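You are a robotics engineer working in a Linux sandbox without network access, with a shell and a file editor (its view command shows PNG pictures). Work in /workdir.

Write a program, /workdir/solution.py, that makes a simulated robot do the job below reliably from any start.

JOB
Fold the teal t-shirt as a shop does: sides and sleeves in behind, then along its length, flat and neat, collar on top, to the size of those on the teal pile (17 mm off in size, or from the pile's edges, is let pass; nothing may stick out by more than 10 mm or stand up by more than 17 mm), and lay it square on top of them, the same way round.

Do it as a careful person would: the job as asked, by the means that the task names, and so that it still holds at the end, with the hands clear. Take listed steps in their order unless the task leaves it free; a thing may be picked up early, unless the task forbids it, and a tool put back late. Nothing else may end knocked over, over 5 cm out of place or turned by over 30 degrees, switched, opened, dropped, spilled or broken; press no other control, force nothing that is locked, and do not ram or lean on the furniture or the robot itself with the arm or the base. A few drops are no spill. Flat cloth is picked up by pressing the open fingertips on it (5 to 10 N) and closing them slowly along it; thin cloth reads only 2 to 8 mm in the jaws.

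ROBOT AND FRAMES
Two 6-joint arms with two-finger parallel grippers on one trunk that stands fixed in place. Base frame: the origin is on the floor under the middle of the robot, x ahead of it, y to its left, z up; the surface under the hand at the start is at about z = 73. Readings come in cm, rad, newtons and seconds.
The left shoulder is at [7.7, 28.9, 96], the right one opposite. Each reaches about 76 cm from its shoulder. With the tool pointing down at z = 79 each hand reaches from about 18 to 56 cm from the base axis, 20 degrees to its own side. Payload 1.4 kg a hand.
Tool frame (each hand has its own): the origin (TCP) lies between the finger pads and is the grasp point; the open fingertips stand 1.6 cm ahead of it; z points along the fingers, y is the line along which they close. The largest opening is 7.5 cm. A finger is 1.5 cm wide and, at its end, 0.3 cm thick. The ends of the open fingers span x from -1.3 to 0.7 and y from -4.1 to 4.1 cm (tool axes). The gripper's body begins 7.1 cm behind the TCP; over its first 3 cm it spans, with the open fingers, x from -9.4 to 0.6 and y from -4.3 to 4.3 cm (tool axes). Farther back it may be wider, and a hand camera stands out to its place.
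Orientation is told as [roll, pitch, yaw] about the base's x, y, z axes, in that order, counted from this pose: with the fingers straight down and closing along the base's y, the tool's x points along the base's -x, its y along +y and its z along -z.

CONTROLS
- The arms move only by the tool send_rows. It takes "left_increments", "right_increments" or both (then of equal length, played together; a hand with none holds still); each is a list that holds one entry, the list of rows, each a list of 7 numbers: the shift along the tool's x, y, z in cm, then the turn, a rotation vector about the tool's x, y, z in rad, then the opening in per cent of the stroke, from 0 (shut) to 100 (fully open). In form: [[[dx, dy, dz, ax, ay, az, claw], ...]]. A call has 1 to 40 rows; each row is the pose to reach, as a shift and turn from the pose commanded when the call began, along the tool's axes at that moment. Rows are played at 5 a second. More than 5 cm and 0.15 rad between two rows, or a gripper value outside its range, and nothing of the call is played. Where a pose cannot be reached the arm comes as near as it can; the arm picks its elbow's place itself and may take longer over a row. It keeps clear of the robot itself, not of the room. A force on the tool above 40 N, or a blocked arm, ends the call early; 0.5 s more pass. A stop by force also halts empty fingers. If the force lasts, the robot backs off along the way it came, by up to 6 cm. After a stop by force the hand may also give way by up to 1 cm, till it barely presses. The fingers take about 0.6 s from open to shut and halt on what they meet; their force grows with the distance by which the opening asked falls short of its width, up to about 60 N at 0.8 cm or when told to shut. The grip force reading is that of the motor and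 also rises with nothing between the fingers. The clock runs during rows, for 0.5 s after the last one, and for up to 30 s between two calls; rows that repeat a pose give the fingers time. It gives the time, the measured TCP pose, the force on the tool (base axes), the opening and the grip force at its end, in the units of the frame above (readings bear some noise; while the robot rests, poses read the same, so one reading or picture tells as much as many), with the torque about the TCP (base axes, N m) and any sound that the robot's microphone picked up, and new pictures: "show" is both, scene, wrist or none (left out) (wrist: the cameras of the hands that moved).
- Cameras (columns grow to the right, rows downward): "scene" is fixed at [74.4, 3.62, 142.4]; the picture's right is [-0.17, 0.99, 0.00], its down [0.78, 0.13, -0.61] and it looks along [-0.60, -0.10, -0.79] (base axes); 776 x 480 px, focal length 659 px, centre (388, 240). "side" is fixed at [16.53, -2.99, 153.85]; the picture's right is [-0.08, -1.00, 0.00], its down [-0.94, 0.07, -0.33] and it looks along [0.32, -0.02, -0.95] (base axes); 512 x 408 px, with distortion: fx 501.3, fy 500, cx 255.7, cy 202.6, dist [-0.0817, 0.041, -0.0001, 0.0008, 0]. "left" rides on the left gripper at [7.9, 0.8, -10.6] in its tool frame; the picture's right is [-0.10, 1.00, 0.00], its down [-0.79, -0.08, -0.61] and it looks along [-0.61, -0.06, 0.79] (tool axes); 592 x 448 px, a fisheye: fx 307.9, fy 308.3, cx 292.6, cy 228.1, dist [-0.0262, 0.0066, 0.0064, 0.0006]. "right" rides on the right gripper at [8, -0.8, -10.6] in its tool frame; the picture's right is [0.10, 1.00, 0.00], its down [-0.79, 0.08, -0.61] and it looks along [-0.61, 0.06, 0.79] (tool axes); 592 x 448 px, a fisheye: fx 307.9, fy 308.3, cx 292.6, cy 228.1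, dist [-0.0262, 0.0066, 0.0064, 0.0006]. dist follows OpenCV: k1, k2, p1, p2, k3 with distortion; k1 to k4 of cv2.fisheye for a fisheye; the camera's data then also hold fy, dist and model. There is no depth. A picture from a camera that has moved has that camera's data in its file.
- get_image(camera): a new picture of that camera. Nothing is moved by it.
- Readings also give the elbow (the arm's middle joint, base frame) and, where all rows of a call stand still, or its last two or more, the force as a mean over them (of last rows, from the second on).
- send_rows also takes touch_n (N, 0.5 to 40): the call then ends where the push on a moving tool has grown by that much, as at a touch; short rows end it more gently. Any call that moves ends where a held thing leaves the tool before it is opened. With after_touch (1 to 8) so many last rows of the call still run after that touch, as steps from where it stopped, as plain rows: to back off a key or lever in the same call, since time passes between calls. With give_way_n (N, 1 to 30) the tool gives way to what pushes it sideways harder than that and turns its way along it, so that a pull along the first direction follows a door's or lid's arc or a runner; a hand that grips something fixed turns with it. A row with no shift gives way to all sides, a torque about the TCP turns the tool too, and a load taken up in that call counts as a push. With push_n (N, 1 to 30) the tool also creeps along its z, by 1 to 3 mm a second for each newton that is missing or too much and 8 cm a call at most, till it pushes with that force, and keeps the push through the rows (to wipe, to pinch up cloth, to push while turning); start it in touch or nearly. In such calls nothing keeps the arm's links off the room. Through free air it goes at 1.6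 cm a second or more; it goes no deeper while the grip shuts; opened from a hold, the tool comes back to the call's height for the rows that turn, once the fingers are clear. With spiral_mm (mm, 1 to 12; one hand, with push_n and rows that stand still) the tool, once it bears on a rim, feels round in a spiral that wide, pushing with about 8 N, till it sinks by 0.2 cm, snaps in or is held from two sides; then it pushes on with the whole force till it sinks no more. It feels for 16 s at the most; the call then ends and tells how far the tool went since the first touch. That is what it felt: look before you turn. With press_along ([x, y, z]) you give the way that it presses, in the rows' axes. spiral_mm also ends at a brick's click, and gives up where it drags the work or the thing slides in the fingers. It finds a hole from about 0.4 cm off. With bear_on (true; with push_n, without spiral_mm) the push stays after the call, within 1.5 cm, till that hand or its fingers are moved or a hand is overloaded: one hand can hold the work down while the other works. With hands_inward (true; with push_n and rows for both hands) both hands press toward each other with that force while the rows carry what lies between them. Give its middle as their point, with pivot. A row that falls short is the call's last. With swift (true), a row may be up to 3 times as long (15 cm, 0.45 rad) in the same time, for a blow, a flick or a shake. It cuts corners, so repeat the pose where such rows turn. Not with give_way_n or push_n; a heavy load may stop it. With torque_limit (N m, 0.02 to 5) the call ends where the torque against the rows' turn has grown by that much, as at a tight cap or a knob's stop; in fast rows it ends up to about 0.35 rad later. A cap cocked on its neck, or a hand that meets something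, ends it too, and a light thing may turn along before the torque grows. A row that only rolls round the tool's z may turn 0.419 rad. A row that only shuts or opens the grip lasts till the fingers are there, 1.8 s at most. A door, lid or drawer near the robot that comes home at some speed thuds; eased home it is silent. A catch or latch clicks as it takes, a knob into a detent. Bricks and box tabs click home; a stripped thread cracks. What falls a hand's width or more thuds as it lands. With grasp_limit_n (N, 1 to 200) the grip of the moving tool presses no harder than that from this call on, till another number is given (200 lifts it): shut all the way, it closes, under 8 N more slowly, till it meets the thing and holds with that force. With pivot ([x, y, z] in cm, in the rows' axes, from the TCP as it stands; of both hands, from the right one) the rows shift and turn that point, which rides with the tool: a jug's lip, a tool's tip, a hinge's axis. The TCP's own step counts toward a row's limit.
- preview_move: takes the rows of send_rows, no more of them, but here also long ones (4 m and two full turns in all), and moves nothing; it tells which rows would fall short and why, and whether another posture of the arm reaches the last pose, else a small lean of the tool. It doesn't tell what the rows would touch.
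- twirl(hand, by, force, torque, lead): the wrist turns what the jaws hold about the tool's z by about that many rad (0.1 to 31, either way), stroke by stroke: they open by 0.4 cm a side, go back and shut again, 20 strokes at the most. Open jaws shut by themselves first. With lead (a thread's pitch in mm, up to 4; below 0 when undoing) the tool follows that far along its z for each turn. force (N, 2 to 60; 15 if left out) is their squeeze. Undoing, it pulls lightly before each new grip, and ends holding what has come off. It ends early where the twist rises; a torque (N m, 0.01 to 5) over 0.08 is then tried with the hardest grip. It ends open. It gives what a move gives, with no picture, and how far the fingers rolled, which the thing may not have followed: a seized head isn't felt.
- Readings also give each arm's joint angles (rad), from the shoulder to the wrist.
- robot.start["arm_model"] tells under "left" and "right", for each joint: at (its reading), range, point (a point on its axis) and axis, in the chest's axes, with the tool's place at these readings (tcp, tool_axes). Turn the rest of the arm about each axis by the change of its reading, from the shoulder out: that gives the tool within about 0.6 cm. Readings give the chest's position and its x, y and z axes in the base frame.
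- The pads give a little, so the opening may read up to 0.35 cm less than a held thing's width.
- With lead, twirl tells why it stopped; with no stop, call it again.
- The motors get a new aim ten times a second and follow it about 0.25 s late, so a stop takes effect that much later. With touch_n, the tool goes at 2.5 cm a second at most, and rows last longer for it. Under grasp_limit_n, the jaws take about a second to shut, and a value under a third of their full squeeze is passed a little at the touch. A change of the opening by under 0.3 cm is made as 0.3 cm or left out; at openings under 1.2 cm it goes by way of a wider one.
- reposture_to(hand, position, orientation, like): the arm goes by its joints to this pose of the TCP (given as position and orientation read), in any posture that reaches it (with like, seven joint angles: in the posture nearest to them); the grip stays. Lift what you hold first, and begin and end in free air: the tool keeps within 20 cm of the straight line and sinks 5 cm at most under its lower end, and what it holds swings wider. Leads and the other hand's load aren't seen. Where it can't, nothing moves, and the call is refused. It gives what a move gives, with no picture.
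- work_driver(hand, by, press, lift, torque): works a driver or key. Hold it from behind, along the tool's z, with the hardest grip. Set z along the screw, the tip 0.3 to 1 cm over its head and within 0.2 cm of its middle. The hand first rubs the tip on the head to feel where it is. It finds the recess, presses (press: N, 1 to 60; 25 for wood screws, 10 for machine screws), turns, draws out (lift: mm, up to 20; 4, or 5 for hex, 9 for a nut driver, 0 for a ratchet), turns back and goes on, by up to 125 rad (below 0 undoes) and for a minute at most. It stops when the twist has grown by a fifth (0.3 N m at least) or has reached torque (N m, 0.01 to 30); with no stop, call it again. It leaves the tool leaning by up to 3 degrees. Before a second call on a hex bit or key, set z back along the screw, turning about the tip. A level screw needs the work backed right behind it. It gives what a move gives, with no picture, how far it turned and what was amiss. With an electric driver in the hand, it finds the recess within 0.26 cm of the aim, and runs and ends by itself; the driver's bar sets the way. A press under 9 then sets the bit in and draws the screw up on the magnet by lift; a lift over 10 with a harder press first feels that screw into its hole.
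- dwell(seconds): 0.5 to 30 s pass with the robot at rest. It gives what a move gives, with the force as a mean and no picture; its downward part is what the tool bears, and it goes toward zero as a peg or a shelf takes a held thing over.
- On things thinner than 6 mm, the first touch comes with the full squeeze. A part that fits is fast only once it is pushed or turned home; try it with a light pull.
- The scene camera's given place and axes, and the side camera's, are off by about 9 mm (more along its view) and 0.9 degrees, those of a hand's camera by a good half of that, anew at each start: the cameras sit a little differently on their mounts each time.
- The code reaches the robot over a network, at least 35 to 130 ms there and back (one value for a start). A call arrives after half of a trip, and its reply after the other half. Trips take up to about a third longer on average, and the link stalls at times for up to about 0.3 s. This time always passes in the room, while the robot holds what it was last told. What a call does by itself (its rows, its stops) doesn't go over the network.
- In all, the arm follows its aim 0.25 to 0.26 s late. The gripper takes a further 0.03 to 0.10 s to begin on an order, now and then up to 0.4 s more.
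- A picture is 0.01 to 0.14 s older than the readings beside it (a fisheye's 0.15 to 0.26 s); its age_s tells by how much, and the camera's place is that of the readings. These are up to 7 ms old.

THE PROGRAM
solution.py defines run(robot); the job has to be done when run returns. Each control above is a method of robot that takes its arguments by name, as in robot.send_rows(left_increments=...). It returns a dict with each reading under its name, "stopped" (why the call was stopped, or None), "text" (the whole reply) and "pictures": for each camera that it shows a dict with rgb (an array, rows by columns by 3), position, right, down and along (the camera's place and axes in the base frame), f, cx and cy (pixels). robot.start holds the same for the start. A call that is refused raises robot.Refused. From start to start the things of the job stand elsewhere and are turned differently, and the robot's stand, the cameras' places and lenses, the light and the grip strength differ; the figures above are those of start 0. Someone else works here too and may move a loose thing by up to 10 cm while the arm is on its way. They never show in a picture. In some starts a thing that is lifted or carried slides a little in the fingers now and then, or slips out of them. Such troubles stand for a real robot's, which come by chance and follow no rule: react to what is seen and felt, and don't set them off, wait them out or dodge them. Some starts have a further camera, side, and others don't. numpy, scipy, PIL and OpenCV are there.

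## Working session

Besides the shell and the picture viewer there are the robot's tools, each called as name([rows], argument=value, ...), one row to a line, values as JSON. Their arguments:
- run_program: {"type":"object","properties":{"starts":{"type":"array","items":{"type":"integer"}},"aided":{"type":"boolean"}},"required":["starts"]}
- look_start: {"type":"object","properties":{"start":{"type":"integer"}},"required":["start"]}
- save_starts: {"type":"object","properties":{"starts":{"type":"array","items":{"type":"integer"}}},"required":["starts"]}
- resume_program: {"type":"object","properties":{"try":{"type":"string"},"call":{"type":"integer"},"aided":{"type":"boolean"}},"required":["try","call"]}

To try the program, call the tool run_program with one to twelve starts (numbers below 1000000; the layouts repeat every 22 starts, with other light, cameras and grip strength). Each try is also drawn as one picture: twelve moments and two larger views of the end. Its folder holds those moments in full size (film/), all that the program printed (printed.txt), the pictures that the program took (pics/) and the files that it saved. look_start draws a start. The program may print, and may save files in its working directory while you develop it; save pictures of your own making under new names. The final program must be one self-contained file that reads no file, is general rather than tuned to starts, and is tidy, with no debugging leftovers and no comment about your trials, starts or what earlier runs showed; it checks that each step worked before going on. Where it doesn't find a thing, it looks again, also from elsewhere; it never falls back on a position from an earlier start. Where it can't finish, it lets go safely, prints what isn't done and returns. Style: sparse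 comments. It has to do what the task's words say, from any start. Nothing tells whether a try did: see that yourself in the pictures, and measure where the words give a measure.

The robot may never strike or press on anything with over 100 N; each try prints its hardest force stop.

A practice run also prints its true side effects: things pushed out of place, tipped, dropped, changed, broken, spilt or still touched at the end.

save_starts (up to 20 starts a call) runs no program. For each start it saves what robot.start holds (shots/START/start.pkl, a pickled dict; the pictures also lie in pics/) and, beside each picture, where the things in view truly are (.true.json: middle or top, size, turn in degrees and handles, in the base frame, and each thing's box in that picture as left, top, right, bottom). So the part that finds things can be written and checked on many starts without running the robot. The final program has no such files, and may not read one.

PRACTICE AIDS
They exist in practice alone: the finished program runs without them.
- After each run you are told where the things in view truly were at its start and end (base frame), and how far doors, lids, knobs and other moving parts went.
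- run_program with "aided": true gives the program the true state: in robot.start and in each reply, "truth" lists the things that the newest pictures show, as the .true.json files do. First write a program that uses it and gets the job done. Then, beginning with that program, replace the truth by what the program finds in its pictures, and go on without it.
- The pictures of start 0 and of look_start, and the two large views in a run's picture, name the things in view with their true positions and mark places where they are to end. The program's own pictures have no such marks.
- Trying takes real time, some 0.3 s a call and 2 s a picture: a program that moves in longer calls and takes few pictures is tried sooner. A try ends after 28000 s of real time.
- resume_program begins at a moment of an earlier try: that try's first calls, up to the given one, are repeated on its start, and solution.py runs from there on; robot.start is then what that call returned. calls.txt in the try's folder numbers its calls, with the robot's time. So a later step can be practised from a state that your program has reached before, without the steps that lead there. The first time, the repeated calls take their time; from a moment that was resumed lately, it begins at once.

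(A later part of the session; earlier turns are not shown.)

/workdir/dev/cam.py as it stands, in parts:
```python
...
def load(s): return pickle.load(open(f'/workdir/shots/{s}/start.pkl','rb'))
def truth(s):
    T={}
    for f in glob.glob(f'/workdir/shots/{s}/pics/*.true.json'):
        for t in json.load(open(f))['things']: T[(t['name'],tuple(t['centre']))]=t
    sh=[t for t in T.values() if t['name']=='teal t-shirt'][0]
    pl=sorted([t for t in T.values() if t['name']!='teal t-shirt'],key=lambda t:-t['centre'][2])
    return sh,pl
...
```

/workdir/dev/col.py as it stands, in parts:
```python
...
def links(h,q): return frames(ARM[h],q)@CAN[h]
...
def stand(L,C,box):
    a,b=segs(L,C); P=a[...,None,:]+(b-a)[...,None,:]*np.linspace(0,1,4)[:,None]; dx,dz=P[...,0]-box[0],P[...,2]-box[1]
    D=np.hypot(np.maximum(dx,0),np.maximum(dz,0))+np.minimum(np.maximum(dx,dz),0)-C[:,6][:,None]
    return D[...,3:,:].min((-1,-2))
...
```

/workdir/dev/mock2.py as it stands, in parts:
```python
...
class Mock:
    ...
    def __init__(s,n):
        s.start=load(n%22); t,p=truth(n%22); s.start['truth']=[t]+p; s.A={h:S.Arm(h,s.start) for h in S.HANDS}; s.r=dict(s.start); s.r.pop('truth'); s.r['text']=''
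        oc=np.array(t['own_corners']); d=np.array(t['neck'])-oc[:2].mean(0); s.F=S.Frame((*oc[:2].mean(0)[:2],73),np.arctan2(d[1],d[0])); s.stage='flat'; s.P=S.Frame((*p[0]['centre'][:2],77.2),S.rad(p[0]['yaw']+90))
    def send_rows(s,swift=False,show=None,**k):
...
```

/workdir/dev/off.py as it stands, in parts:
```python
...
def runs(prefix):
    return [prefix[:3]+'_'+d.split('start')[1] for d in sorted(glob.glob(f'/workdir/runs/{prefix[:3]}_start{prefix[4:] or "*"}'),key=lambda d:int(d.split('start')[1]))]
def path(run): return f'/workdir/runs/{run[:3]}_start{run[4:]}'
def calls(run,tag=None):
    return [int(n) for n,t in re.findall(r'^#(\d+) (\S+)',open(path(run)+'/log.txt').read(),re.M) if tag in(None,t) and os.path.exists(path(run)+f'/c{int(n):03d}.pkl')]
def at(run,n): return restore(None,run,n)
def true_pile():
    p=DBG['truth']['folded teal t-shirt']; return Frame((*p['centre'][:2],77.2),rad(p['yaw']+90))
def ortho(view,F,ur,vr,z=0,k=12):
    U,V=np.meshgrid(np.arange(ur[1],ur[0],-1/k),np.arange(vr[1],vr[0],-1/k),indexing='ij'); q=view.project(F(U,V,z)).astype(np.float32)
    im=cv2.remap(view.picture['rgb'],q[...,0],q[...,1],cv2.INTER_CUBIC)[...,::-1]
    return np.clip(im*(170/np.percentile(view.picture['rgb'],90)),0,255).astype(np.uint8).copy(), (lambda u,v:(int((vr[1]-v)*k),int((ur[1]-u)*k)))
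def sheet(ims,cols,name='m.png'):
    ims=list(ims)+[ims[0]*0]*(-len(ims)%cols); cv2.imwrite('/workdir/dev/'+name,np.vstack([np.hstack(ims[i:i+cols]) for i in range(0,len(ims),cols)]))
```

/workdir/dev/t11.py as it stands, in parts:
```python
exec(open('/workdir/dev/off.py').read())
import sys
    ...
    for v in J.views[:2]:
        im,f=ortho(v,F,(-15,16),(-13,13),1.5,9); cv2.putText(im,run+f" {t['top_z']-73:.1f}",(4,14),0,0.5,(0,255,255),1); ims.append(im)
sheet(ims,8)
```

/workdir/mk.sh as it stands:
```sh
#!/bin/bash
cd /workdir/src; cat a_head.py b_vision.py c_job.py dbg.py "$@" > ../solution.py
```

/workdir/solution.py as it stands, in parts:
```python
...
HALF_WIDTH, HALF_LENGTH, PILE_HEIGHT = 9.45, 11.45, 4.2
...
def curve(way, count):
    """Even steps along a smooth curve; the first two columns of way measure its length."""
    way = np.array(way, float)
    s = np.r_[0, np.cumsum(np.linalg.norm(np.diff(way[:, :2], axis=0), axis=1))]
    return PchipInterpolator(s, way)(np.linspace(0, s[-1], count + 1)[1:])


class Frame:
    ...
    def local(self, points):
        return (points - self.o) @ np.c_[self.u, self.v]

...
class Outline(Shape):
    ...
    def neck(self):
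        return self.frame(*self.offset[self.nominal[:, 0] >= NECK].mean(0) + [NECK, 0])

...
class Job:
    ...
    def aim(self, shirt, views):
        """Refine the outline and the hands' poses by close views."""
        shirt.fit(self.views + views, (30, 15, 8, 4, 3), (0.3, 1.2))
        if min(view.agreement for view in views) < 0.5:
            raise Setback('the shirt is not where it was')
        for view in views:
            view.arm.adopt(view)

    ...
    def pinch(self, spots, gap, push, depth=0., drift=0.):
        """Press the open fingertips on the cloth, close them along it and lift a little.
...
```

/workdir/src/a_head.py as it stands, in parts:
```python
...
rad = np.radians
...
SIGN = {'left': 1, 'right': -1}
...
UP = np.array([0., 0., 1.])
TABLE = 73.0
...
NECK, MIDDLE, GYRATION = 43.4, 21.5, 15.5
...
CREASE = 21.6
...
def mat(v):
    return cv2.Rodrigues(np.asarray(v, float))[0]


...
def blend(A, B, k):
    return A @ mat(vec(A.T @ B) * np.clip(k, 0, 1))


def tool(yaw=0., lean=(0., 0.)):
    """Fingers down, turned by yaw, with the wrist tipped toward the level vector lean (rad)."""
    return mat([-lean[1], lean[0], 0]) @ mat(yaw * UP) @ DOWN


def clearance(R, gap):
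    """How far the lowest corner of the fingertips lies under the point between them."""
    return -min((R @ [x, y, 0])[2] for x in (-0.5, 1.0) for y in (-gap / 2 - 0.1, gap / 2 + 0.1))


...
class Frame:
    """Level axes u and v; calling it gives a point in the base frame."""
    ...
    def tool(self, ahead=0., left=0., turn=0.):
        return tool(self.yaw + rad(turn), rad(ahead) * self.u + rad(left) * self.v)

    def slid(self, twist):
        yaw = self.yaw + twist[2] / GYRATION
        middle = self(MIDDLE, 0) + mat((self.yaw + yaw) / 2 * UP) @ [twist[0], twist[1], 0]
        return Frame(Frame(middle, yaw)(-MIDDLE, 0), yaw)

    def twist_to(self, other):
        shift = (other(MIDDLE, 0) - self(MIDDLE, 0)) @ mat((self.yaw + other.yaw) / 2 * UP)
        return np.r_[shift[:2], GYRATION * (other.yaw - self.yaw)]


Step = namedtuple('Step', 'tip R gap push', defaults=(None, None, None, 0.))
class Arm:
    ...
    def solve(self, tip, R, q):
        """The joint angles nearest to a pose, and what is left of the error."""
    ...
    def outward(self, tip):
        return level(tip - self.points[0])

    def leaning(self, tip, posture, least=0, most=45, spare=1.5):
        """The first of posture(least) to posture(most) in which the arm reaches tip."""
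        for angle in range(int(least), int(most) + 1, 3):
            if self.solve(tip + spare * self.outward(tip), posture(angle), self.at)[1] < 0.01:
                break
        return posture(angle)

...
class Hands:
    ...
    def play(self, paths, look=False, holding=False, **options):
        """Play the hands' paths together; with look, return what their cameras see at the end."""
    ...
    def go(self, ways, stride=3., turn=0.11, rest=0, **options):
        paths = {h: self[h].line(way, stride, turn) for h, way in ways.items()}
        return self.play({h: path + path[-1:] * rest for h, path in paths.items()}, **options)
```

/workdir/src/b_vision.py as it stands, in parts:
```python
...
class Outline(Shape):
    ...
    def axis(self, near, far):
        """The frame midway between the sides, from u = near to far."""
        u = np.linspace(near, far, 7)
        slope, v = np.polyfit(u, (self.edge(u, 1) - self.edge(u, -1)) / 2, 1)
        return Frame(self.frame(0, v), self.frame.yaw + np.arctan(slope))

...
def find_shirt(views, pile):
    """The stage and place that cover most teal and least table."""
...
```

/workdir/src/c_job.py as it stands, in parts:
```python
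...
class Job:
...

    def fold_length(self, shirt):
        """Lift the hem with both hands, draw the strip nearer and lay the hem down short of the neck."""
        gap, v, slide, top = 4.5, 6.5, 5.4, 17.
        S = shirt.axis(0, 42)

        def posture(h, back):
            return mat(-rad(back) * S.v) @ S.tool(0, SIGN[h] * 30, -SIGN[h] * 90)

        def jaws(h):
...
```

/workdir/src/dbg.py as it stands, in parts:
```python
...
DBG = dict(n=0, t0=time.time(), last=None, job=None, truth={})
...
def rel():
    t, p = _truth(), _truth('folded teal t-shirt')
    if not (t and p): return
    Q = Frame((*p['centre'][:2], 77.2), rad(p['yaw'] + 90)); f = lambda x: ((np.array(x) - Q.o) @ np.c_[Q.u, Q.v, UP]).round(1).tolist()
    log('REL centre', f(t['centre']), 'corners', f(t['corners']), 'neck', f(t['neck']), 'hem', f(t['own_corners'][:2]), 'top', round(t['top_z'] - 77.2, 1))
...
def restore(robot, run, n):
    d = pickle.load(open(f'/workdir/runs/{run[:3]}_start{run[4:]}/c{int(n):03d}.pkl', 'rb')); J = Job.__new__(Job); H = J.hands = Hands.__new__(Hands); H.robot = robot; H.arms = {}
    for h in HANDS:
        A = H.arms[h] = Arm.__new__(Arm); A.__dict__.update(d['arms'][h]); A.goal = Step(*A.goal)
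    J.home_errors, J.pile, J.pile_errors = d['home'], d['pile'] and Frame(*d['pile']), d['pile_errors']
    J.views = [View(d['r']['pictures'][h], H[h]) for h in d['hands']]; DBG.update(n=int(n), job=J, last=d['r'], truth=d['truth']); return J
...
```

View /workdir/dev/m.png

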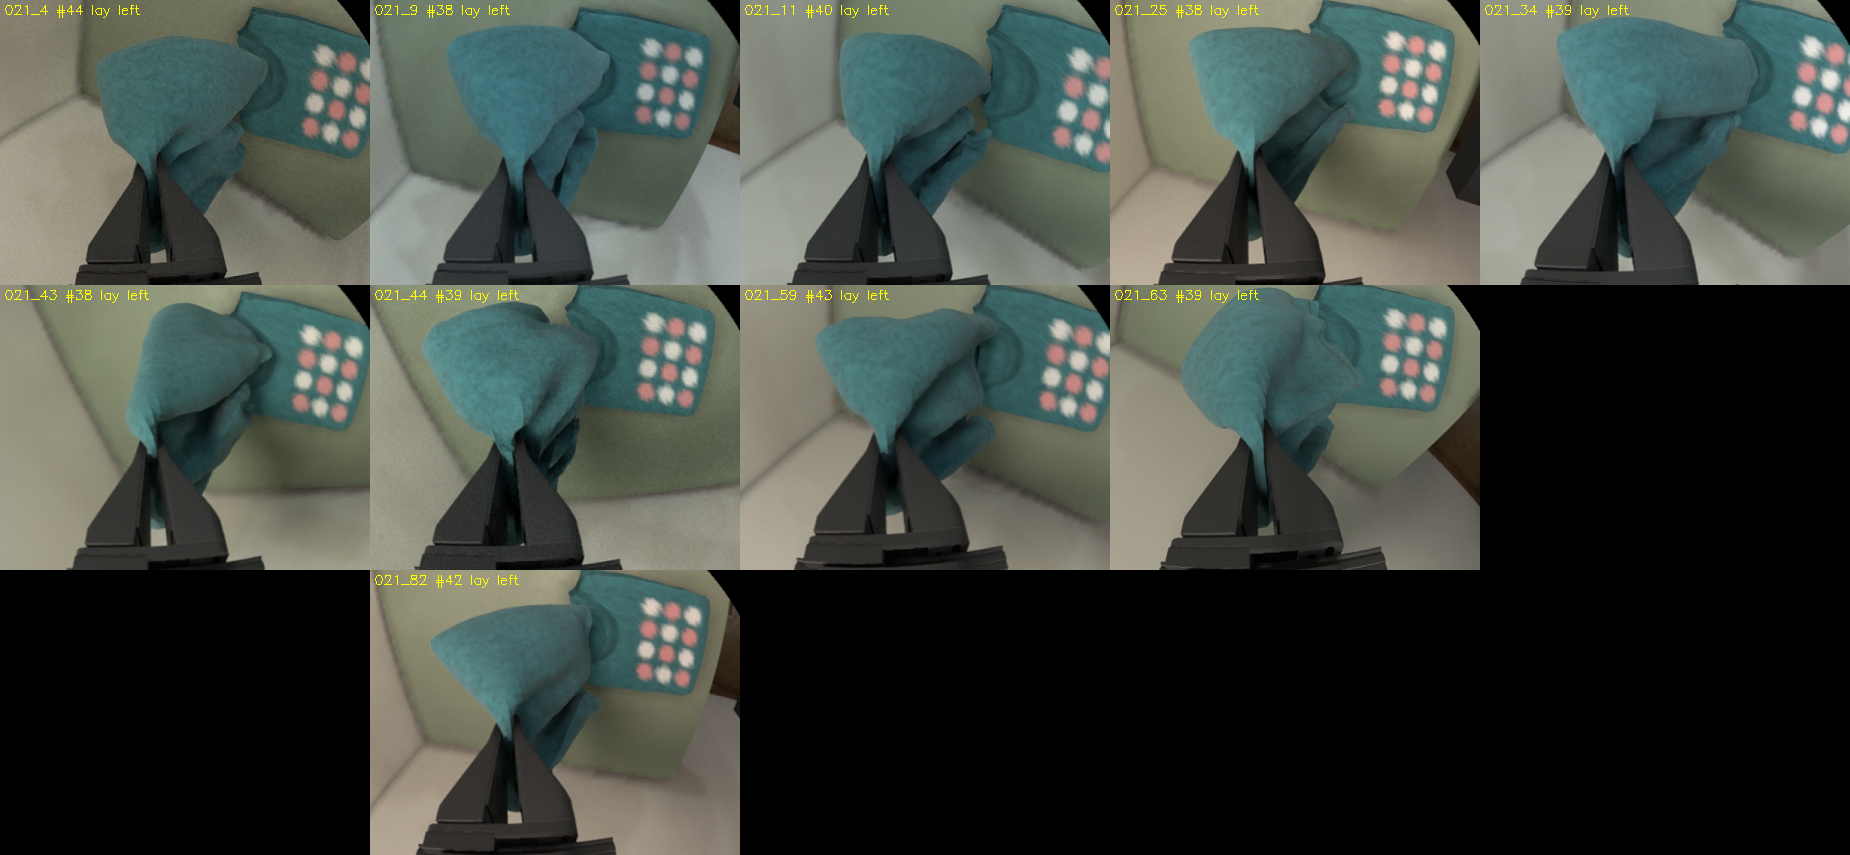

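```bash
cd /workdir; tail -32 runs/021_start72/log.txt | cut -c1-200; echo ======; grep -n -B12 -A3 SETBACK runs/021_start76/log.txt | head -40 | cut -c1-200; cat > dev/t12.py <<'E'
exec(open('/workdir/dev/off.py').read())
import sys
ims=[]
for run in runs(sys.argv[1]):
    n0=calls(run,'fold_length')
    if not n0: continue
    n=max(n for n in calls(run,'go_home') if n<n0[0])
    J=at(run,n); t=DBG['truth']['teal t-shirt']; c=np.array(t['centre']); F=Frame((49,0,73),0.)
    print(run,n,np.round(t['own_corners'],1).tolist(),t['top_z'])
    for v in J.views[:2]:
        im,f=ortho(v,F,(-25,26),(-12,12),1.,7.5); cv2.putText(im,run+f" {t['top_z']-73:.1f}",(4,14),0,0.5,(0,255,255),1); ims.append(im)
sheet(ims,10)
E
python3 dev/t12.py 021
```

```text
  FIT aim half [26.86  2.16 73.  ] -2.0 cpu 0.05
      view [0.15 0.75 0.28] [ 0.4 -0.7  0.3] agree 0.96
      view [-0.46  0.32  0.2 ] [-0.6 -0.8 -0.2] agree 0.97
      view [ 0.2   0.18 -0.44] [-0.8  0.8 -0.4] agree 0.81
      view [ 0.1  -1.25 -0.46] [ 0.5 -0.8 -0.5] agree 0.88
      du [ 0.2  1.6  0.   0.  -0.   0.4 -0.  -0.1 -0.1 -0.   0.  -0.   0.  -0.  -0.   0.  -0.5 -0.2 -0.1 -0.   0.   0.2  0.3]
      dv [ 0.  -0.2 -2.  -1.4 -0.6 -0.4  0.   0.1  0.1  0.  -0.   0.   0.   0.   0.  -0.  -0.5  0.   0.   0.  -0.   0.2 -0. ]
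      neck err [1.09 0.59] corners [[-0.2, -17.0], [1.6, 8.6], [33.0, -6.2], [33.3, -25.7]]
#15 pinch t=44.3 real=523  
    l [ 29.41 -12.44  73.32] err [-0.03  0.51  0.12] [ 0.7  0.3 -0. ] F [1.9, -4.7, 12.6] w 4.46 g 0.1
    r [ 57.53 -22.52  73.58] err [-0.34 -0.09  0.23] [0.1 0.6 0. ] F [4.8, -0.2, 14.2] w 4.5 g 0.1
#16 pinch t=54.0 real=729  
    l [ 29.25 -12.09  73.34] err [-0.19  0.86  0.18] [ 1.3  1.  -0.5] F [-2.2, 2.5, 12.7] w 0.56 g 5.4
    r [ 57.64 -21.63  73.62] err [-0.22  0.79  0.31] [2.4 0.2 0.5] F [0.4, 1.0, 14.2] w 0.53 g 5.1
#17 pinch t=55.9 real=761  
    l [ 29.24 -10.6   73.68] err [-0.28  0.1  -0.48] [ 0.2  0.6 -0.2] F [7.0, -12.8, -2.4] w 0.43 g 10.6
    r [ 57.98 -20.09  74.92] err [0.04 0.08 0.61] [ 0.3 -0.5 -0.1] F [-10.1, -3.1, 0.9] w 0.5 g 4.6
#18 fold_side t=59.7 real=824  
    r [59.02  1.96 75.47] err [-0.15  0.12  0.17] [ 0.1 -0.1  0.1] F [-12.8, -7.7, 2.5] w 0.5 g 4.4
    l [29.5  -5.05 74.64] err [-0.11  0.14 -0.16] [0.5 0.1 0.5] F [0.1, -1.0, 3.5] w 0.4 g 9.9
#19 fold_side t=61.5 real=857  
    r [59.65  5.8  80.63] err [0.36 0.46 2.33] [ 2.1 -3.   0.3] F [-19.2, -15.1, -0.3] w 1.58 g 0.0
    l [29.92 -1.58 77.68] err [ 0.19  0.11 -0.12] [ 0.2 -0.6  0.2] F [4.7, -4.1, -4.4] w 1.61 g 0.1
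#20 go_home t=62.4 real=874 stopped in row 2 (right hand): the force on the tool passed its limit at 40 N (the readings are from after the stop); the commanded pose is now the measured one 
    l [29.57  0.07 78.01] err [ -5.43 -21.93 -20.99] [-45.    5.6  -3.1] F [-5.4, 2.4, 2.8] w 1.61 g 0.1
    r [59.6   5.27 80.39] err [ 24.6   27.27 -18.61] [  6.9 -26.8  10.1] F [-15.1, -10.4, -0.5] w 1.58 g 0.1
    T [[27.2, -3.1, 74.8], [28.8, 11.1, 74.3], [59.4, -1.4, 74.7], [60.0, 2.9, 75.6]] [68.9, 0.3, 73.2] top 76.3
SETBACK Setback('stopped in row 2 (right hand): the force on the tool passed its limit at 40 N (the readings are from after the stop); the commanded pose is now the measured one')
#21 recover t=63.4 real=890 stopped in row 2 (right hand): the force on the tool passed its limit at 40 N (the readings are from after the stop); the commanded pose is now the measured one 
    l [29.47  0.09 77.98] err [-0.1   0.02 -4.04] [ 0.1  0.1 -0.1] F [-1.2, 0.0, -0.5] w 2.51 g 0.1
    r [57.75  4.06 76.6 ] err [-1.85 -1.21 -7.79] [-3.2  4.8  0.1] F [7.8, 6.3, 0.2] w 2.48 g 0.0
REL centre [-6.4, -40.9, -3.5] corners [[-24.0, -25.8, -2.9], [-30.2, -44.0, -3.3], [9.8, -53.8, -3.2], [13.9, -35.9, -3.2]] neck [12.9, -44.7, -4.0] hem [[-28.5, -39.3, -2.4], [-24.0, -25.8, -2.9]] t
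======
114-    T [[24.7, -16.1, 73.2], [25.1, 4.0, 74.4], [59.2, -3.2, 75.1], [59.1, -24.7, 73.2]] [67.6, 0.7, 73.2] top 75.5
115-  FIT aim half [24.46  0.1  73.  ] 0.5 cpu 0.05
116-      view [-0.21  0.11  0.31] [0.2 1.1 0.8] agree 0.95
117-      view [-0.18 -0.34  0.23] [0.4 0.4 1.3] agree 0.96
118-      view [ 0.04 -0.55 -0.08] [-0.4  0.7  0.8] agree 0.77
119-      view [ 0.35  0.78 -0.03] [0.9 1.6 0.1] agree 0.76
120-      du [ 0.2  0.3 -0.   0.  -0.   0.  -0.1 -0.1 -0.1 -0.  -0.  -0.   0.  -0.  -0.   0.  -0.3  0.3  0.1  0.  -0.   0.1  0.2]
121-      dv [ 0.  -0.5 -0.2 -0.2  0.1  0.4 -0.   0.   0.   0.  -0.  -0.  -0.   0.   0.  -0.  -0.2 -0.1 -0.1  0.1  0.3  0.4 -0. ]
122-      neck err [ 0.22 -0.22] corners [[0.1, -16.2], [0.7, 3.9], [34.7, -3.6], [34.4, -25.1]]
123-#21 pinch t=71.0 real=679  left hand n: row 5 (row 5: the arm would meet the robot's body; short by 0.5 cm and 0.0 rad)
124-    l [ 27.29 -14.22  73.75] err [-0.38  0.4   0.7 ] [1.  1.  0.1] F [5.1, -8.7, 5.6] w 4.44 g 0.0
125-    r [ 56.77 -22.9   73.38] err [-0.05  0.07  0.03] [ 0.1 -0.  -0.1] F [1.1, -0.8, 3.0] w 4.55 g 0.1
126:SETBACK Setback('a pose was out of reach')
127-#22 recover t=78.7 real=777  
128-    l [ 27.09 -13.94  75.67] err [-0.2   0.28 -2.08] [0.8 0.2 0.2] F [3.0, -4.5, -2.7] w 2.6 g 0.1
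129-    r [ 55.99 -23.02  75.25] err [-0.78 -0.12 -2.13] [ 0.   1.8 -0.4] F [-1.4, 0.1, -3.9] w 2.37 g 0.0
--
144-    T [[25.0, -16.1, 73.5], [25.1, 3.3, 74.5], [59.0, -4.1, 75.0], [58.4, -25.2, 73.4]] [67.5, -0.3, 73.2] top 75.3
145-  FIT aim half [24.57 -0.43 73.  ] 0.2 cpu 0.06
146-      view [-0.28  0.35  0.36] [0.3 0.8 1. ] agree 0.96
147-      view [-0.2  -0.39  0.3 ] [-0.1  0.3  0.9] agree 0.98
148-      view [ 0.14 -0.55  0.08] [-0.7  0.4  0.3] agree 0.67
149-      view [0.33 0.59 0.12] [ 0.6  1.3 -0.5] agree 0.64
150-      du [ 0.1  0.1 -0.   0.  -0.   0.1 -0.  -0.  -0.  -0.  -0.1 -0.1 -0.  -0.1 -0.1 -0.1 -0.4  0.2  0.1 -0.   0.   0.5  0.3]
151-      dv [ 0.  -0.4  0.   0.1  0.2  0.4 -0.  -0.   0.   0.  -0.  -0.   0.   0.1  0.   0.  -0.1 -0.1 -0.2  0.   0.2  0.5  0. ]
152-      neck err [0.42 0.02] corners [[0.4, -15.7], [0.5, 3.7], [34.4, -3.8], [33.7, -24.9]]
153-#25 pinch t=88.4 real=848  left hand n: row 7 (row 7: the arm would meet the robot's body; short by 0.6 cm and 0.017 rad)
154-    l [ 28.19 -15.28  73.45] err [ 0.28 -0.15  0.4 ] [-0.1 -0.8  0.3] F [3.6, -3.1, 16.0] w 4.46 g 0.0
155-    r [ 55.93 -23.69  72.98] err [-0.8  -0.09 -0.37] [-0.2  1.6 -0. ] F [-1.2, -1.3, 16.0] w 4.49 g 0.2
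156:SETBACK Setback('a pose was out of reach')
157-#26 recover t=91.7 real=900  
158-    l [ 28.14 -15.08  73.87] err [-0.05  0.21 -3.58] [ 0.5 -0.4  0.6] F [8.8, -12.8, 1.6] w 2.32 g 0.1
159-    r [ 55.33 -23.08  73.29] err [-0.6   0.61 -3.69] [ 1.9  1.4 -0. ] F [2.3, -1.1, 0.1] w 2.42 g 0.4
160-#27 go_home t=92.5 real=918  left hand n: row 1 (row 1: the arm would meet the robot's body; short by 1.6 cm and 0.0 rad)
161-    l [ 27.34 -15.03  73.78] err [ -7.66 -37.03 -25.22] [0.6 1.5 9.1] F [8.1, -12.2, 4.0] w 2.35 g 0.0
162-    r [ 53.34 -22.67  73.24] err [ 18.34  -0.67 -25.76] [  3.3 -11.1  -1. ] F [8.6, 0.8, 6.0] w 2.42 g 0.3
163-    T [[24.9, -16.5, 73.4], [24.6, 2.1, 74.5], [57.9, -4.9, 75.0], [55.5, -25.3, 73.8]] [66.4, -1.5, 73.2] top 75.3
164:SETBACK Setback('a pose was out of reach')
165-#28 recover t=96.4 real=981  
166-    l [ 26.75 -14.17  76.39] err [-0.59  0.86 -1.39] [ 1.8  0.7 -0.3] F [0.3, 1.6, -3.9] w 2.46 g 0.0
021_4 23 [[24.8, -3.9, 74.7], [24.8, 5.3, 75.1], [58.5, -2.7, 74.8], [58.0, 4.8, 75.8]] 75.8
021_9 19 [[26.2, -4.4, 75.2], [25.0, 4.6, 74.9], [56.8, -1.2, 75.2], [59.1, 5.4, 75.6]] 75.8
021_11 19 [[27.1, -4.8, 75.1], [27.9, 4.6, 74.7], [60.4, -2.5, 74.8], [59.8, 3.9, 76.0]] 76.2
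021_25 19 [[25.3, -2.1, 75.4], [26.6, 3.5, 74.5], [59.3, -3.7, 74.9], [58.2, 3.1, 76.0]] 76.2
021_34 19 [[26.0, -1.9, 74.8], [27.2, 4.1, 74.6], [60.4, -2.3, 74.8], [60.2, 5.8, 75.1]] 75.5
021_43 19 [[25.8, -4.3, 75.6], [26.7, 3.4, 75.0], [58.4, -4.7, 75.2], [60.0, 3.8, 75.5]] 75.9
021_44 20 [[25.9, -3.9, 75.6], [26.3, 4.1, 74.8], [59.2, -3.2, 74.8], [58.7, 3.9, 75.7]] 76.2
021_59 22 [[26.3, -5.5, 74.8], [25.6, 2.5, 75.3], [58.3, -3.6, 74.9], [59.4, 2.5, 75.7]] 75.7
021_63 19 [[26.1, -3.6, 75.0], [25.6, 6.4, 74.8], [57.8, -3.5, 74.6], [56.3, 2.2, 75.3]] 76.4
021_82 22 [[26.0, -3.0, 74.2], [25.6, 2.2, 74.7], [58.1, -5.6, 75.4], [58.5, 3.5, 76.2]] 76.2
```

View /workdir/dev/m.png

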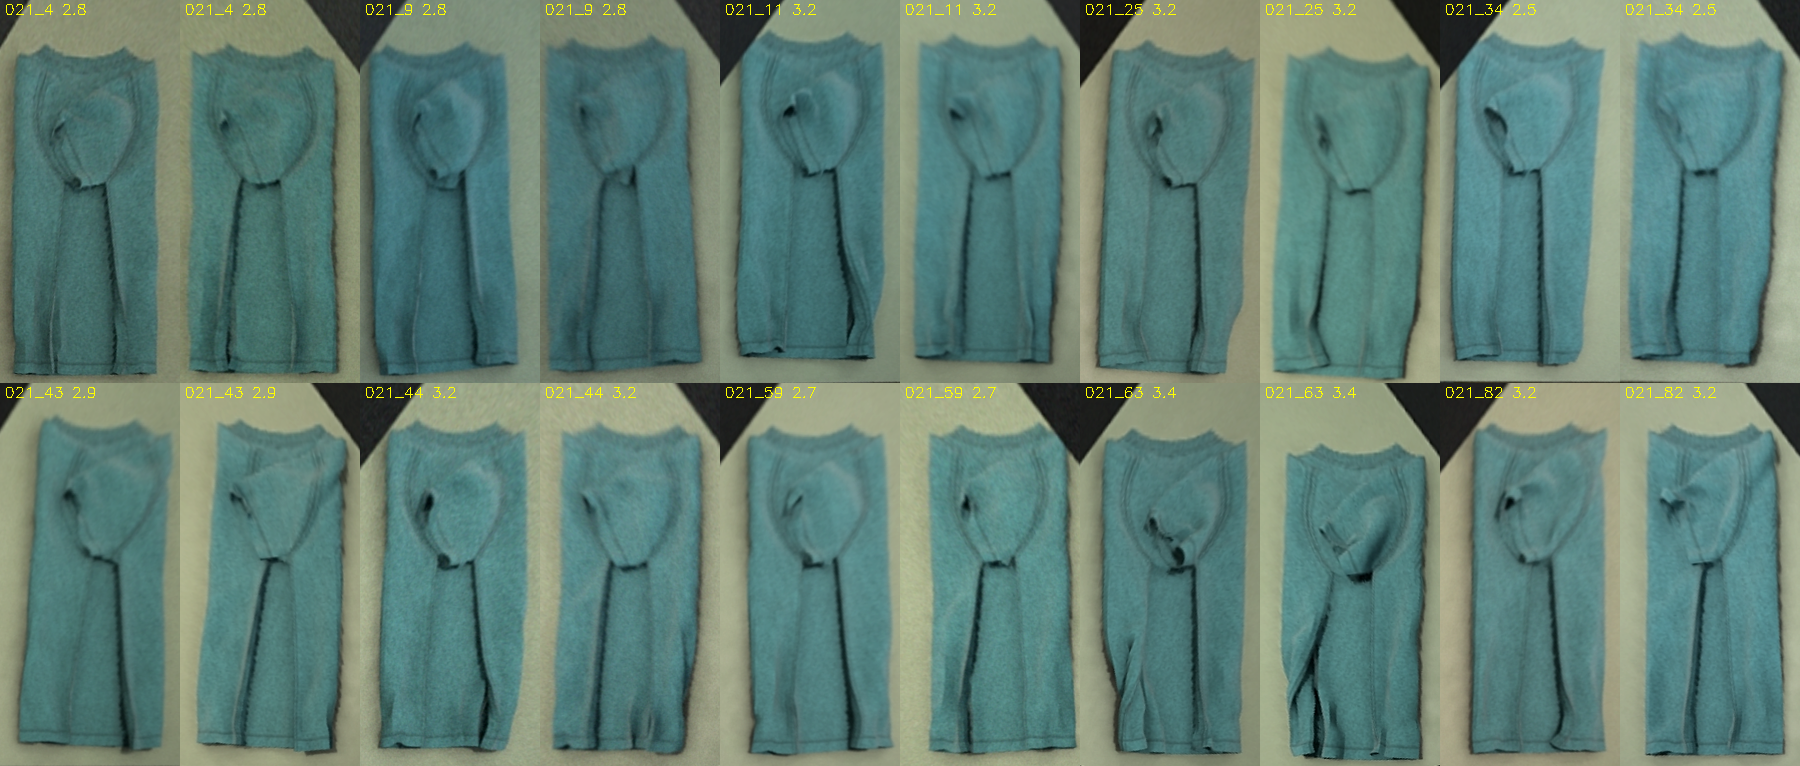

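```bash
cd /workdir; which gcc cc g++ clang tcc; python3 -c "import numba" 2>&1 | tail -1; cat dev/col.py | head -60; cat > dev/t13.py <<'E'
exec(open('/workdir/dev/off.py').read())
import col
from g1 import C,BOX
J=at('021_34',19); A=J.hands['left']; A.shift=np.zeros(3); A.twist=np.zeros(6)
def minlean(p,post,lo=-60):
    for t in range(lo,80,3):
        q,e=A.solve(p+0.5*A.outward(p),post(t),A.at)
        if e<0.01: return t
    return None
def maxlean(p,post):
    for t in range(80,-60,-3):
        q,e=A.solve(p,post(t),A.at)
        if e<0.01 and col.stand(col.links('left',q),C,BOX).min()>1: return t
S=Frame((0,0,73),0.)
for roll in (0,30):
  print('roll',roll)
  for y in (0,7,20):
    post=lambda t: mat(-rad(t)*S.v)@S.tool(0,roll,-90)
    print(y,[(x,minlean(S(x,y,1),post),maxlean(S(x,y,1),post)) for x in (18,20,22,25,30,45,48,51,54,57,60,63,66)])
print('hang over near edge')
for s in range(22):
    from cam import truth
    t,p=truth(s)
    if not p: continue
    p=max(p,key=lambda p:p['centre'][2]); P=Frame((*p['centre'][:2],77.2),rad(p['yaw']+90))
    post=lambda t: P.tool(-t,0,90); post2=lambda t: P.tool(-t,0,-90)
    print(s,P.o[:2],round(np.degrees(P.yaw)),'hang',minlean(P(-11,0,19),post),maxlean(P(-11,0,19),post),'|',minlean(P(-11,0,19),post2),maxlean(P(-11,0,19),post2),'end',minlean(P(6,0,2),post),minlean(P(6,0,2),post2))
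for s in [9,11,4,25,34,43,63,44,59,82]:
    d=pickle.load(open(path(f'021_{s}')+'/c001.pkl','rb')); print(s,list(d['r']['pictures']), os.listdir(path(f'021_{s}')+'/pics')[:5])
E
python3 dev/t13.py
```

```text
ModuleNotFoundError: No module named 'numba'
import sys,re; sys.path.insert(0,'/workdir/dev')
from lib2 import *
from cam import load
ARM={h:Arm(h,load(9)) for h in HANDS}
def frames(A,q):
    R=np.eye(3); t=np.zeros(3); out=[]
    for i in range(6):
        Q=mat(A.ax[i]*(q[i]-A.at[i])); t=t+R@(A.pt[i]-Q@A.pt[i]); R=R@Q; T=np.eye(4); T[:3,:3]=R; T[:3,3]=t; out.append(T)
    return np.array(out)
CAN={}
for h,A in ARM.items():
    q,_=A.ik(np.array([45,A.base[1],73.]),tool(0)); M=np.eye(4); M[1,3]=A.base[1]; M[1,1]=1 if h=='left' else -1
    CAN[h]=np.linalg.inv(frames(A,q))@M
def links(h,q): return frames(ARM[h],q)@CAN[h]
LINK=np.array([1,2,2,3,3,4,5,5,5,5])
C0=np.array([[8,0,96,28.7,0,112.4,5],[28.7,0,112.4,33,0,116,4.5],[33,0,116,49.75,0,98.6,4.5],[55,0,91.2,58,0,91.2,4],[50,0,98.6,56,0,97,4],[49.75,0,92,49.75,0,87,4],[50,-4,82.5,50,4,82.5,4.5],[37,0.8,85.2,36,0.8,86,3.5],[45,0,74.5,48,0,80,2],[38,0,86,46,0,85,2.5]],float)
def segs(L,C):
    T=L[...,LINK,:3,:]; return (T@np.c_[C[:,:3],np.ones(len(C))][...,None])[...,0],(T@np.c_[C[:,3:6],np.ones(len(C))][...,None])[...,0]
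def gap(La,Lb,C,full=False):
    a,b=segs(La,C); c,d=segs(Lb,C); a,b=a[...,:,None,:],b[...,:,None,:]; c,d=c[...,None,:,:],d[...,None,:,:]
    u,v,w=b-a,d-c,a-c; dot=lambda x,y:(x*y).sum(-1); A,B,E,Cc,F=dot(u,u),dot(u,v),dot(v,v),dot(u,w),dot(v,w)
    s=np.clip((B*F-Cc*E)/(A*E-B*B+1e-6),0,1); t=np.clip((B*s+F)/(E+1e-9),0,1); s=np.clip((B*t-Cc)/(A+1e-9),0,1)
    D=np.linalg.norm(w+s[...,None]*u-t[...,None]*v,axis=-1)-C[:,6][:,None]-C[:,6][None]
    return D if full else D.min((-1,-2))
def stand(L,C,box):
    a,b=segs(L,C); P=a[...,None,:]+(b-a)[...,None,:]*np.linspace(0,1,4)[:,None]; dx,dz=P[...,0]-box[0],P[...,2]-box[1]
    D=np.hypot(np.maximum(dx,0),np.maximum(dz,0))+np.minimum(np.maximum(dx,dz),0)-C[:,6][:,None]
    return D[...,3:,:].min((-1,-2))
if __name__=='__main__':
    import collections
    B={'arm':[],'body':[]}; FREE=[]; cnt=collections.Counter()
    for s in (9,31,53,8):
        for d in pickle.load(open(f'runs/008_start{s}/D.pkl','rb')):
            m=sorted((int(a),w) for a,w in re.findall(r'\(row (\d+): ([^;]*);',d['text']))
            L=lambda i:[links(h,ARM[h].ik(*d['P'][h][i],ARM[h].at)[0]) for h in HANDS]
            cnt[d['k'],m[0][1] if m else 'free',bool(m and m[0][0]>4)]+=1
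            if not m: FREE.append(L(-1)); continue
            i,w=m[0]
            if i>4 and 'other arm' in w: B['arm'].append((L(i-2),L(i-1)))
            if i>3 and 'body' in w: B['body'].append((L(i-2),L(i-1),s))
    print(cnt); X=np.array(B['arm']); FREE=np.array(FREE); Y=np.array([x[:2] for x in B['body']])
    def res(x):
        C=x[:-2].reshape(-1,7); g=gap(X[:,:,0],X[:,:,1],C); k=np.minimum(stand(Y[:,:,0],C,x[-2:]),stand(Y[:,:,1],C,x[-2:]))
        return np.r_[g.mean(1),k.mean(1),np.minimum(0,gap(FREE[:,0],FREE[:,1],C)),0.25*(C-C0).ravel(),0.3*(x[-2:]-[15,85])]
    x=np.r_[C0.ravel(),15,85]; print(res(x)[:len(X)].mean(),res(x)[:len(X)].std())
    x=least_squares(res,x,loss='soft_l1',f_scale=0.5,max_nfev=40).x; r=res(x)
    print(x[:-2].reshape(-1,7),x[-2:]); print(len(X),np.percentile(r[:len(X)],[1,10,50,90,99]),len(Y),np.percentile(r[len(X):len(X)+len(Y)],[1,10,50,90,99]))
    np.save('dev/caps.npy',x)
    D=gap(X[:,1,0],X[:,1,1],x[:-2].reshape(-1,7),True).reshape(len(X),-1).argmin(1); print(collections.Counter(tuple(sorted(divmod(int(k),10))) for k in D))
roll 0
0 [(18, -54, -46), (20, -48, -31), (22, -45, -22), (25, -42, -4), (30, -30, 35), (45, 0, 80), (48, 6, 80), (51, 12, 80), (54, 18, 80), (57, 27, 80), (60, 33, 80), (63, 42, 80), (66, 51, 80)]
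7 [(18, -60, -46), (20, -57, -31), (22, -54, -22), (25, -48, -4), (30, -39, 35), (45, -12, 80), (48, -6, 80), (51, 0, 80), (54, 9, 80), (57, 15, 80), (60, 21, 80), (63, 30, 80), (66, 36, 80)]
20 [(18, -60, -46), (20, -60, -31), (22, -60, -22), (25, -57, -4), (30, -48, 35), (45, -21, 65), (48, -18, 68), (51, -12, 71), (54, -6, 74), (57, 3, 77), (60, 9, 80), (63, 15, 80), (66, 21, 80)]
roll 30
0 [(18, -60, -58), (20, -60, -28), (22, -60, -19), (25, -60, -4), (30, -54, 29), (45, -21, 68), (48, -15, 71), (51, -6, 77), (54, 0, 80), (57, 6, 80), (60, 15, 80), (63, 21, 80), (66, 30, 80)]
7 [(18, -60, -58), (20, -60, -28), (22, -60, -19), (25, -60, -4), (30, -54, 29), (45, -27, 62), (48, -21, 65), (51, -12, 68), (54, -6, 74), (57, 0, 77), (60, 9, 80), (63, 15, 80), (66, 21, 80)]
20 [(18, -60, -58), (20, -60, -28), (22, -60, -19), (25, -60, -4), (30, -54, 29), (45, -27, 56), (48, -21, 59), (51, -15, 62), (54, -9, 68), (57, -3, 71), (60, 3, 77), (63, 9, 80), (66, 18, 80)]
hang over near edge
0 [43.7 36.8] -18 hang -9 80 | None None end -12 -18
1 [47.7 38.8] 5 hang -6 77 | -6 71 end -6 -6
2 [35.9 41.8] 0 hang -12 80 | -12 14 end -24 -27
3 [32. 32.] 8 hang -9 53 | -9 59 end -33 -33
4 [40.1 60.3] 18 hang -3 80 | -6 80 end 3 -3
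5 [46.9 44.9] -29 hang 0 80 | None None end -3 75
6 [46.9 41.3] 12 hang -6 74 | -6 71 end -6 -6
7 [48.6 40.3] 18 hang -6 74 | -6 77 end -3 -3
8 [38.9 30.3] 7 hang -12 62 | -12 71 end -21 -21
9 [30.8 44.9] 5 hang -15 80 | -12 -4 end -30 -33
10 [40.6 59.8] 2 hang 0 80 | None None end 3 60
11 [53.2 46.5] 15 hang 0 80 | 0 80 end 12 9
12 [50.8 46.6] 19 hang -3 80 | -3 80 end 6 6
13 [44. 42.] 27 hang -9 68 | -9 74 end -12 -9
14 [46.2 39.7] -7 hang -6 80 | -9 74 end -6 -12
15 [49.  42.5] 9 hang -6 80 | -6 74 end 0 -3
16 [34.5 35.8] 0 hang -12 80 | -9 53 end -27 -30
17 [41.5 55.5] -21 hang 6 77 | None None end -3 None
18 [43.5 47.5] -29 hang -3 77 | None None end -9 78
19 [34.  49.2] 31 hang -12 71 | -12 68 end -21 -21
20 [37.5 42.2] 19 hang -12 71 | -12 68 end -21 -21
21 [45.2 46.9] -21 hang -3 80 | None None end -3 69
9 ['scene', 'left'] ['001_scene.png', '007_left.json', '015_scene.json', '053_scene.png', '025_left.png']
11 ['scene', 'left'] ['001_scene.png', '007_left.json', '015_scene.json', '025_left.png', '015_right.json']
4 ['scene', 'left'] ['001_scene.png', '021_right.json', '054_left.png', '020_scene.png', '061_scene.json']
25 ['scene', 'left'] ['001_scene.png', '007_left.json', '015_scene.json', '053_scene.png', '025_left.png']
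34 ['scene', 'left'] ['001_scene.png', '007_left.json', '015_scene.json', '054_left.png', '053_scene.png']
43 ['scene', 'left'] ['001_scene.png', '007_left.json', '015_scene.json', '053_scene.png', '025_left.png']
63 ['scene', 'left'] ['001_scene.png', '007_left.json', '015_scene.json', '054_left.png', '053_scene.png']
44 ['scene', 'left'] ['001_scene.png', '007_left.json', '054_left.png', '053_scene.png', '032_left.json']
59 ['scene', 'left'] ['001_scene.png', '028_right.json', '057_scene.png', '002_left.png', '044_left.png']
82 ['scene', 'left'] ['001_scene.png', '020_scene.png', '028_right.json', '057_scene.png', '002_left.png']which: no gcc in (/usr/local/sbin:/usr/local/bin:/usr/sbin:/usr/bin:/sbin:/bin)
which: no cc in (/usr/local/sbin:/usr/local/bin:/usr/sbin:/usr/bin:/sbin:/bin)
which: no g++ in (/usr/local/sbin:/usr/local/bin:/usr/sbin:/usr/bin:/sbin:/bin)
which: no clang in (/usr/local/sbin:/usr/local/bin:/usr/sbin:/usr/bin:/sbin:/bin)
which: no tcc in (/usr/local/sbin:/usr/local/bin:/usr/sbin:/usr/bin:/sbin:/bin)
```

```bash
cd /workdir; cat > src/xb.py <<'E'


def observe(J, at=None):
    """Right hand looks at the pile from the right."""
    P = J.pile; tip = np.array([min(P.o[0], 46), P.o[1] - 36, TABLE + 17]) if at is None else np.array(at, float)
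    J.hands.go({'right': [Step(J.hands['right'].goal.tip + 2 * UP), Step(tip, tool(rad(80), (-rad(15), -rad(25))), 7.5)]}, 4.5, 0.14)
def snap(J, hands=('left', 'right')):
    return J.hands.go({h: [Step(), Step()] for h in hands}, look=True)
def press_drag(J, S, T, spots, z, push=3, roll=25):
    tw = S.twist_to(T); count = int(max(np.linalg.norm(S(*s) - T(*s)) for s in spots.values()) / 1.2) + 2
    above, slide = {}, {}
    for h, spot in spots.items():
        arm = J.hands[h]
        R0, R1 = (arm.leaning(p, lambda t: tool(0, [0, SIGN[h] * rad(roll), 0] - rad(t) * arm.outward(p))) for p in (S(*spot), T(*spot)))
        above[h] = [Step(S(*spot, 9), R0, 0.6), Step(S(*spot, z + 3.5))]
        slide[h] = [Step(S(*spot, clearance(R0, 0.6) + z + dz), R0, 0.6) for dz in (2.2, 1.4, 0.7, 0)]
        for k in np.arange(count + 1) / count:
            R = blend(R0, R1, k)
            slide[h].append(Step(S.slid(k * tw)(*spot, clearance(R, 0.6) + z), R, 0.6, push))
    J.hands.go(above, 4); J.hands.play(slide)
def final(J):
    arm, P = J.hands['left'], J.pile
    J.hands.go({'left': [Step(arm.goal.tip + 8 * UP)]}, 4)
    for u, v, z in ((0, -5, 17), (0, -10, 8)):
        tip = P(u, v, z); R = arm.leaning(tip, lambda t: P.tool(-t, 0, 90), 0, 66)
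        J.hands.go({'left': [Step(tip, R, 0.)], 'right': [Step()]}, 4, 0.14, rest=2, look=True)
    rel()
E
cat > src/x3.py <<'E'
def experiment(robot):
    J = restore(robot, '021_34', 31); DBG['both'] = True; H = J.hands; arm = H['left']
    J.survey = None
    shirt = J.find_shirt(); S = shirt.axis(CREASE, 42)
    T = Frame(Frame((55, 5, TABLE), 0.)(-NECK, 0), 0.)
    press_drag(J, S, T, {'left': (CREASE + 6, 5.5), 'right': (CREASE + 6, -5.5)}, 0.6)
    shirt = J.find_shirt()
E
grep -E '^#' runs/021_start34/log.txt | sed -n 18,45p; cat runs/021_start34/calls.txt | sed -n 28,38p | cut -c1-100
```

```text
#18 fold_side t=66.1 real=799  
#19 go_home t=69.3 real=810  
#20 fold_length t=74.3 real=819  
#21 pinch t=76.7 real=839  
#22 pinch t=85.3 real=985  
#23 pinch t=87.3 real=1024  
#24 fold_length t=91.2 real=1091  
#25 fold_length t=94.2 real=1134  
#26 fold_length t=101.2 real=1224  
#27 go_home t=105.2 real=1235  
#28 survey t=109.3 real=1242  
#29 survey t=111.0 real=1246  
#30 survey t=112.5 real=1250  
#31 survey t=114.1 real=1252  
#32 go_home t=117.9 real=1261  
#33 take_packet t=122.6 real=1270  
#34 pinch t=125.8 real=1309  
#35 pinch t=128.9 real=1375  
#36 pinch t=129.9 real=1400  
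#37 take_packet t=134.8 real=1470  
#38 lay t=143.5 real=1587  
#39 lay t=146.1 real=1620  
#40 lay t=151.2 real=1681  
#41 lay t=153.6 real=1707  
#42 inspect t=154.8 real=1710  
#43 inspect t=157.1 real=1715  
#44 inspect t=158.8 real=1719  
#45 inspect t=160.7 real=1722  
28 109.3 s send_rows
29 111.0 s send_rows
30 112.5 s send_rows
31 114.1 s send_rows
32 117.9 s send_rows
33 122.6 s send_rows
34 125.8 s send_rows
35 128.9 s send_rows
36 129.9 s send_rows
37 134.8 s send_rows
38 143.5 s send_rows
```

```bash
cd /workdir; cat > src/x3.py <<'E'
def experiment(robot):
    J = restore(robot, '021_34', 32); DBG['both'] = True; H = J.hands; arm = H['left']
    shirt = J.find_shirt(); S = shirt.axis(CREASE, 42)
    T = Frame(Frame((55, 5, TABLE), 0.)(-NECK, 0), 0.)
    press_drag(J, S, T, {'left': (CREASE + 6, 5.5), 'right': (CREASE + 6, -5.5)}, 0.6)
    shirt = J.find_shirt(); S = shirt.axis(CREASE, 42); gap = 7.4; out = 0.6
    jaws = lambda: S(S.local(shirt.neck())[0] + out - gap / 2, 0)
    R = arm.leaning(jaws(), lambda t: S.tool(0, t, -90))
    views = H.go({'left': [Step(jaws() + 10 * UP, R, gap), Step(jaws() + 5.5 * UP)], 'right': [Step(np.array([38, -30, TABLE + 17]), tool(rad(70), (-rad(10), -rad(25))), 7.5)]}, 4, rest=2, look=True)
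    J.aim(shirt, views[:1]); S = shirt.axis(CREASE, 42)
    J.pinch({'left': (jaws(), -S.u, R)}, gap, 8, 0.3, 1.)
    snap(J)
    H.go({'left': [Step(jaws() - 4 * S.u + 9 * UP, S.tool(0, 10, -90))]}, 1.5, holding=True); snap(J)
    H.go({'left': [Step(jaws() - 10 * S.u + 18 * UP), Step(jaws() - 11 * S.u + 3 * S.v + 24 * UP, S.tool(-10, 10, -90))]}, 2, holding=True); snap(J)
    P = J.pile; depth = gap - out; hang = 21.7 - depth + 1.5; near = -HALF_LENGTH; far = HALF_LENGTH - 1.5 - depth
    arm.errors = J.pile_errors
    R0 = arm.leaning(P(near, 0, hang + 2), lambda t: P.tool(-t, 0, 90), 0, 66); R1 = arm.leaning(P(far, 0, 2), lambda t: P.tool(-t, 0, 90), -20, 66, 0.5)
    H.go({'left': [Step(np.array([36, 24, TABLE + 28]), tool(rad(20))), Step(np.array([38, 30, TABLE + 28]), tool(P.yaw + rad(90))), Step(P(near, 0, hang + 4), R0)]}, 2, holding=True)
    observe(J); snap(J)
    way = curve([(near, hang + 4, 0), (near + 1, hang - 1, 0), (near + 8, 0.7 * hang, 0.4), (far - 2, 6, 0.9), (far, 2.5, 1)], 22)
    path = [Step(P(u, 0, z), blend(R0, R1, k), 0.) for u, z, k in way]
    for a, b in ((0, 7), (7, 14), (14, 22)):
        H.play({'left': path[a:b], 'right': [H['right'].goal]}, holding=True, look=True)
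    H.go({'left': [Step(gap=3.5), Step(), Step(arm.goal.tip + 2 * UP + 4 * P.u), Step(arm.goal.tip + 5 * UP + 5 * P.u)]}, 1.5)
    final(J)
E
./mk.sh xb.py x3.py; python3 -c "import ast;ast.parse(open('solution.py').read())"
```

```text
(no output)
```

resume_program(try="021_start34", call=32, aided=true)

```text
start 34: the program ran to its end; ended at 173 s after 23 calls; force stops 0; side effects: none; picture: runs/022_start34/film.png
truly, at the start (base frame, cm): teal t-shirt middle [53.3, 9.3, 73.2], its own corners (two of the hem, then the upper outer ends) [[29.0, -5.6, 73.2], [31.5, 27.6, 73.2], [66.7, 33.6, 73.3], [62.9, -16.8, 73.3]], the middle of its top edge [73.5, 7.7, 73.2], 100% lying open; folded teal t-shirt middle [50.8, 46.6, 76.1], turned -71.0 degrees; folded teal t-shirt middle [52.1, 46.5, 74.0], turned -73.0 degrees
truly, at the end (base frame, cm): teal t-shirt middle [42.8, 42.4, 78.1], its own corners (two of the hem, then the upper outer ends) [[39.7, 44.2, 80.0], [46.8, 48.8, 83.1], [36.0, 36.3, 75.2], [50.4, 44.9, 81.5]], the middle of its top edge [35.7, 44.5, 76.4], 23% lying open; folded teal t-shirt middle [50.8, 46.6, 76.1], turned -71.0 degrees; folded teal t-shirt middle [52.1, 46.5, 74.0], turned -73.0 degrees
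error
```

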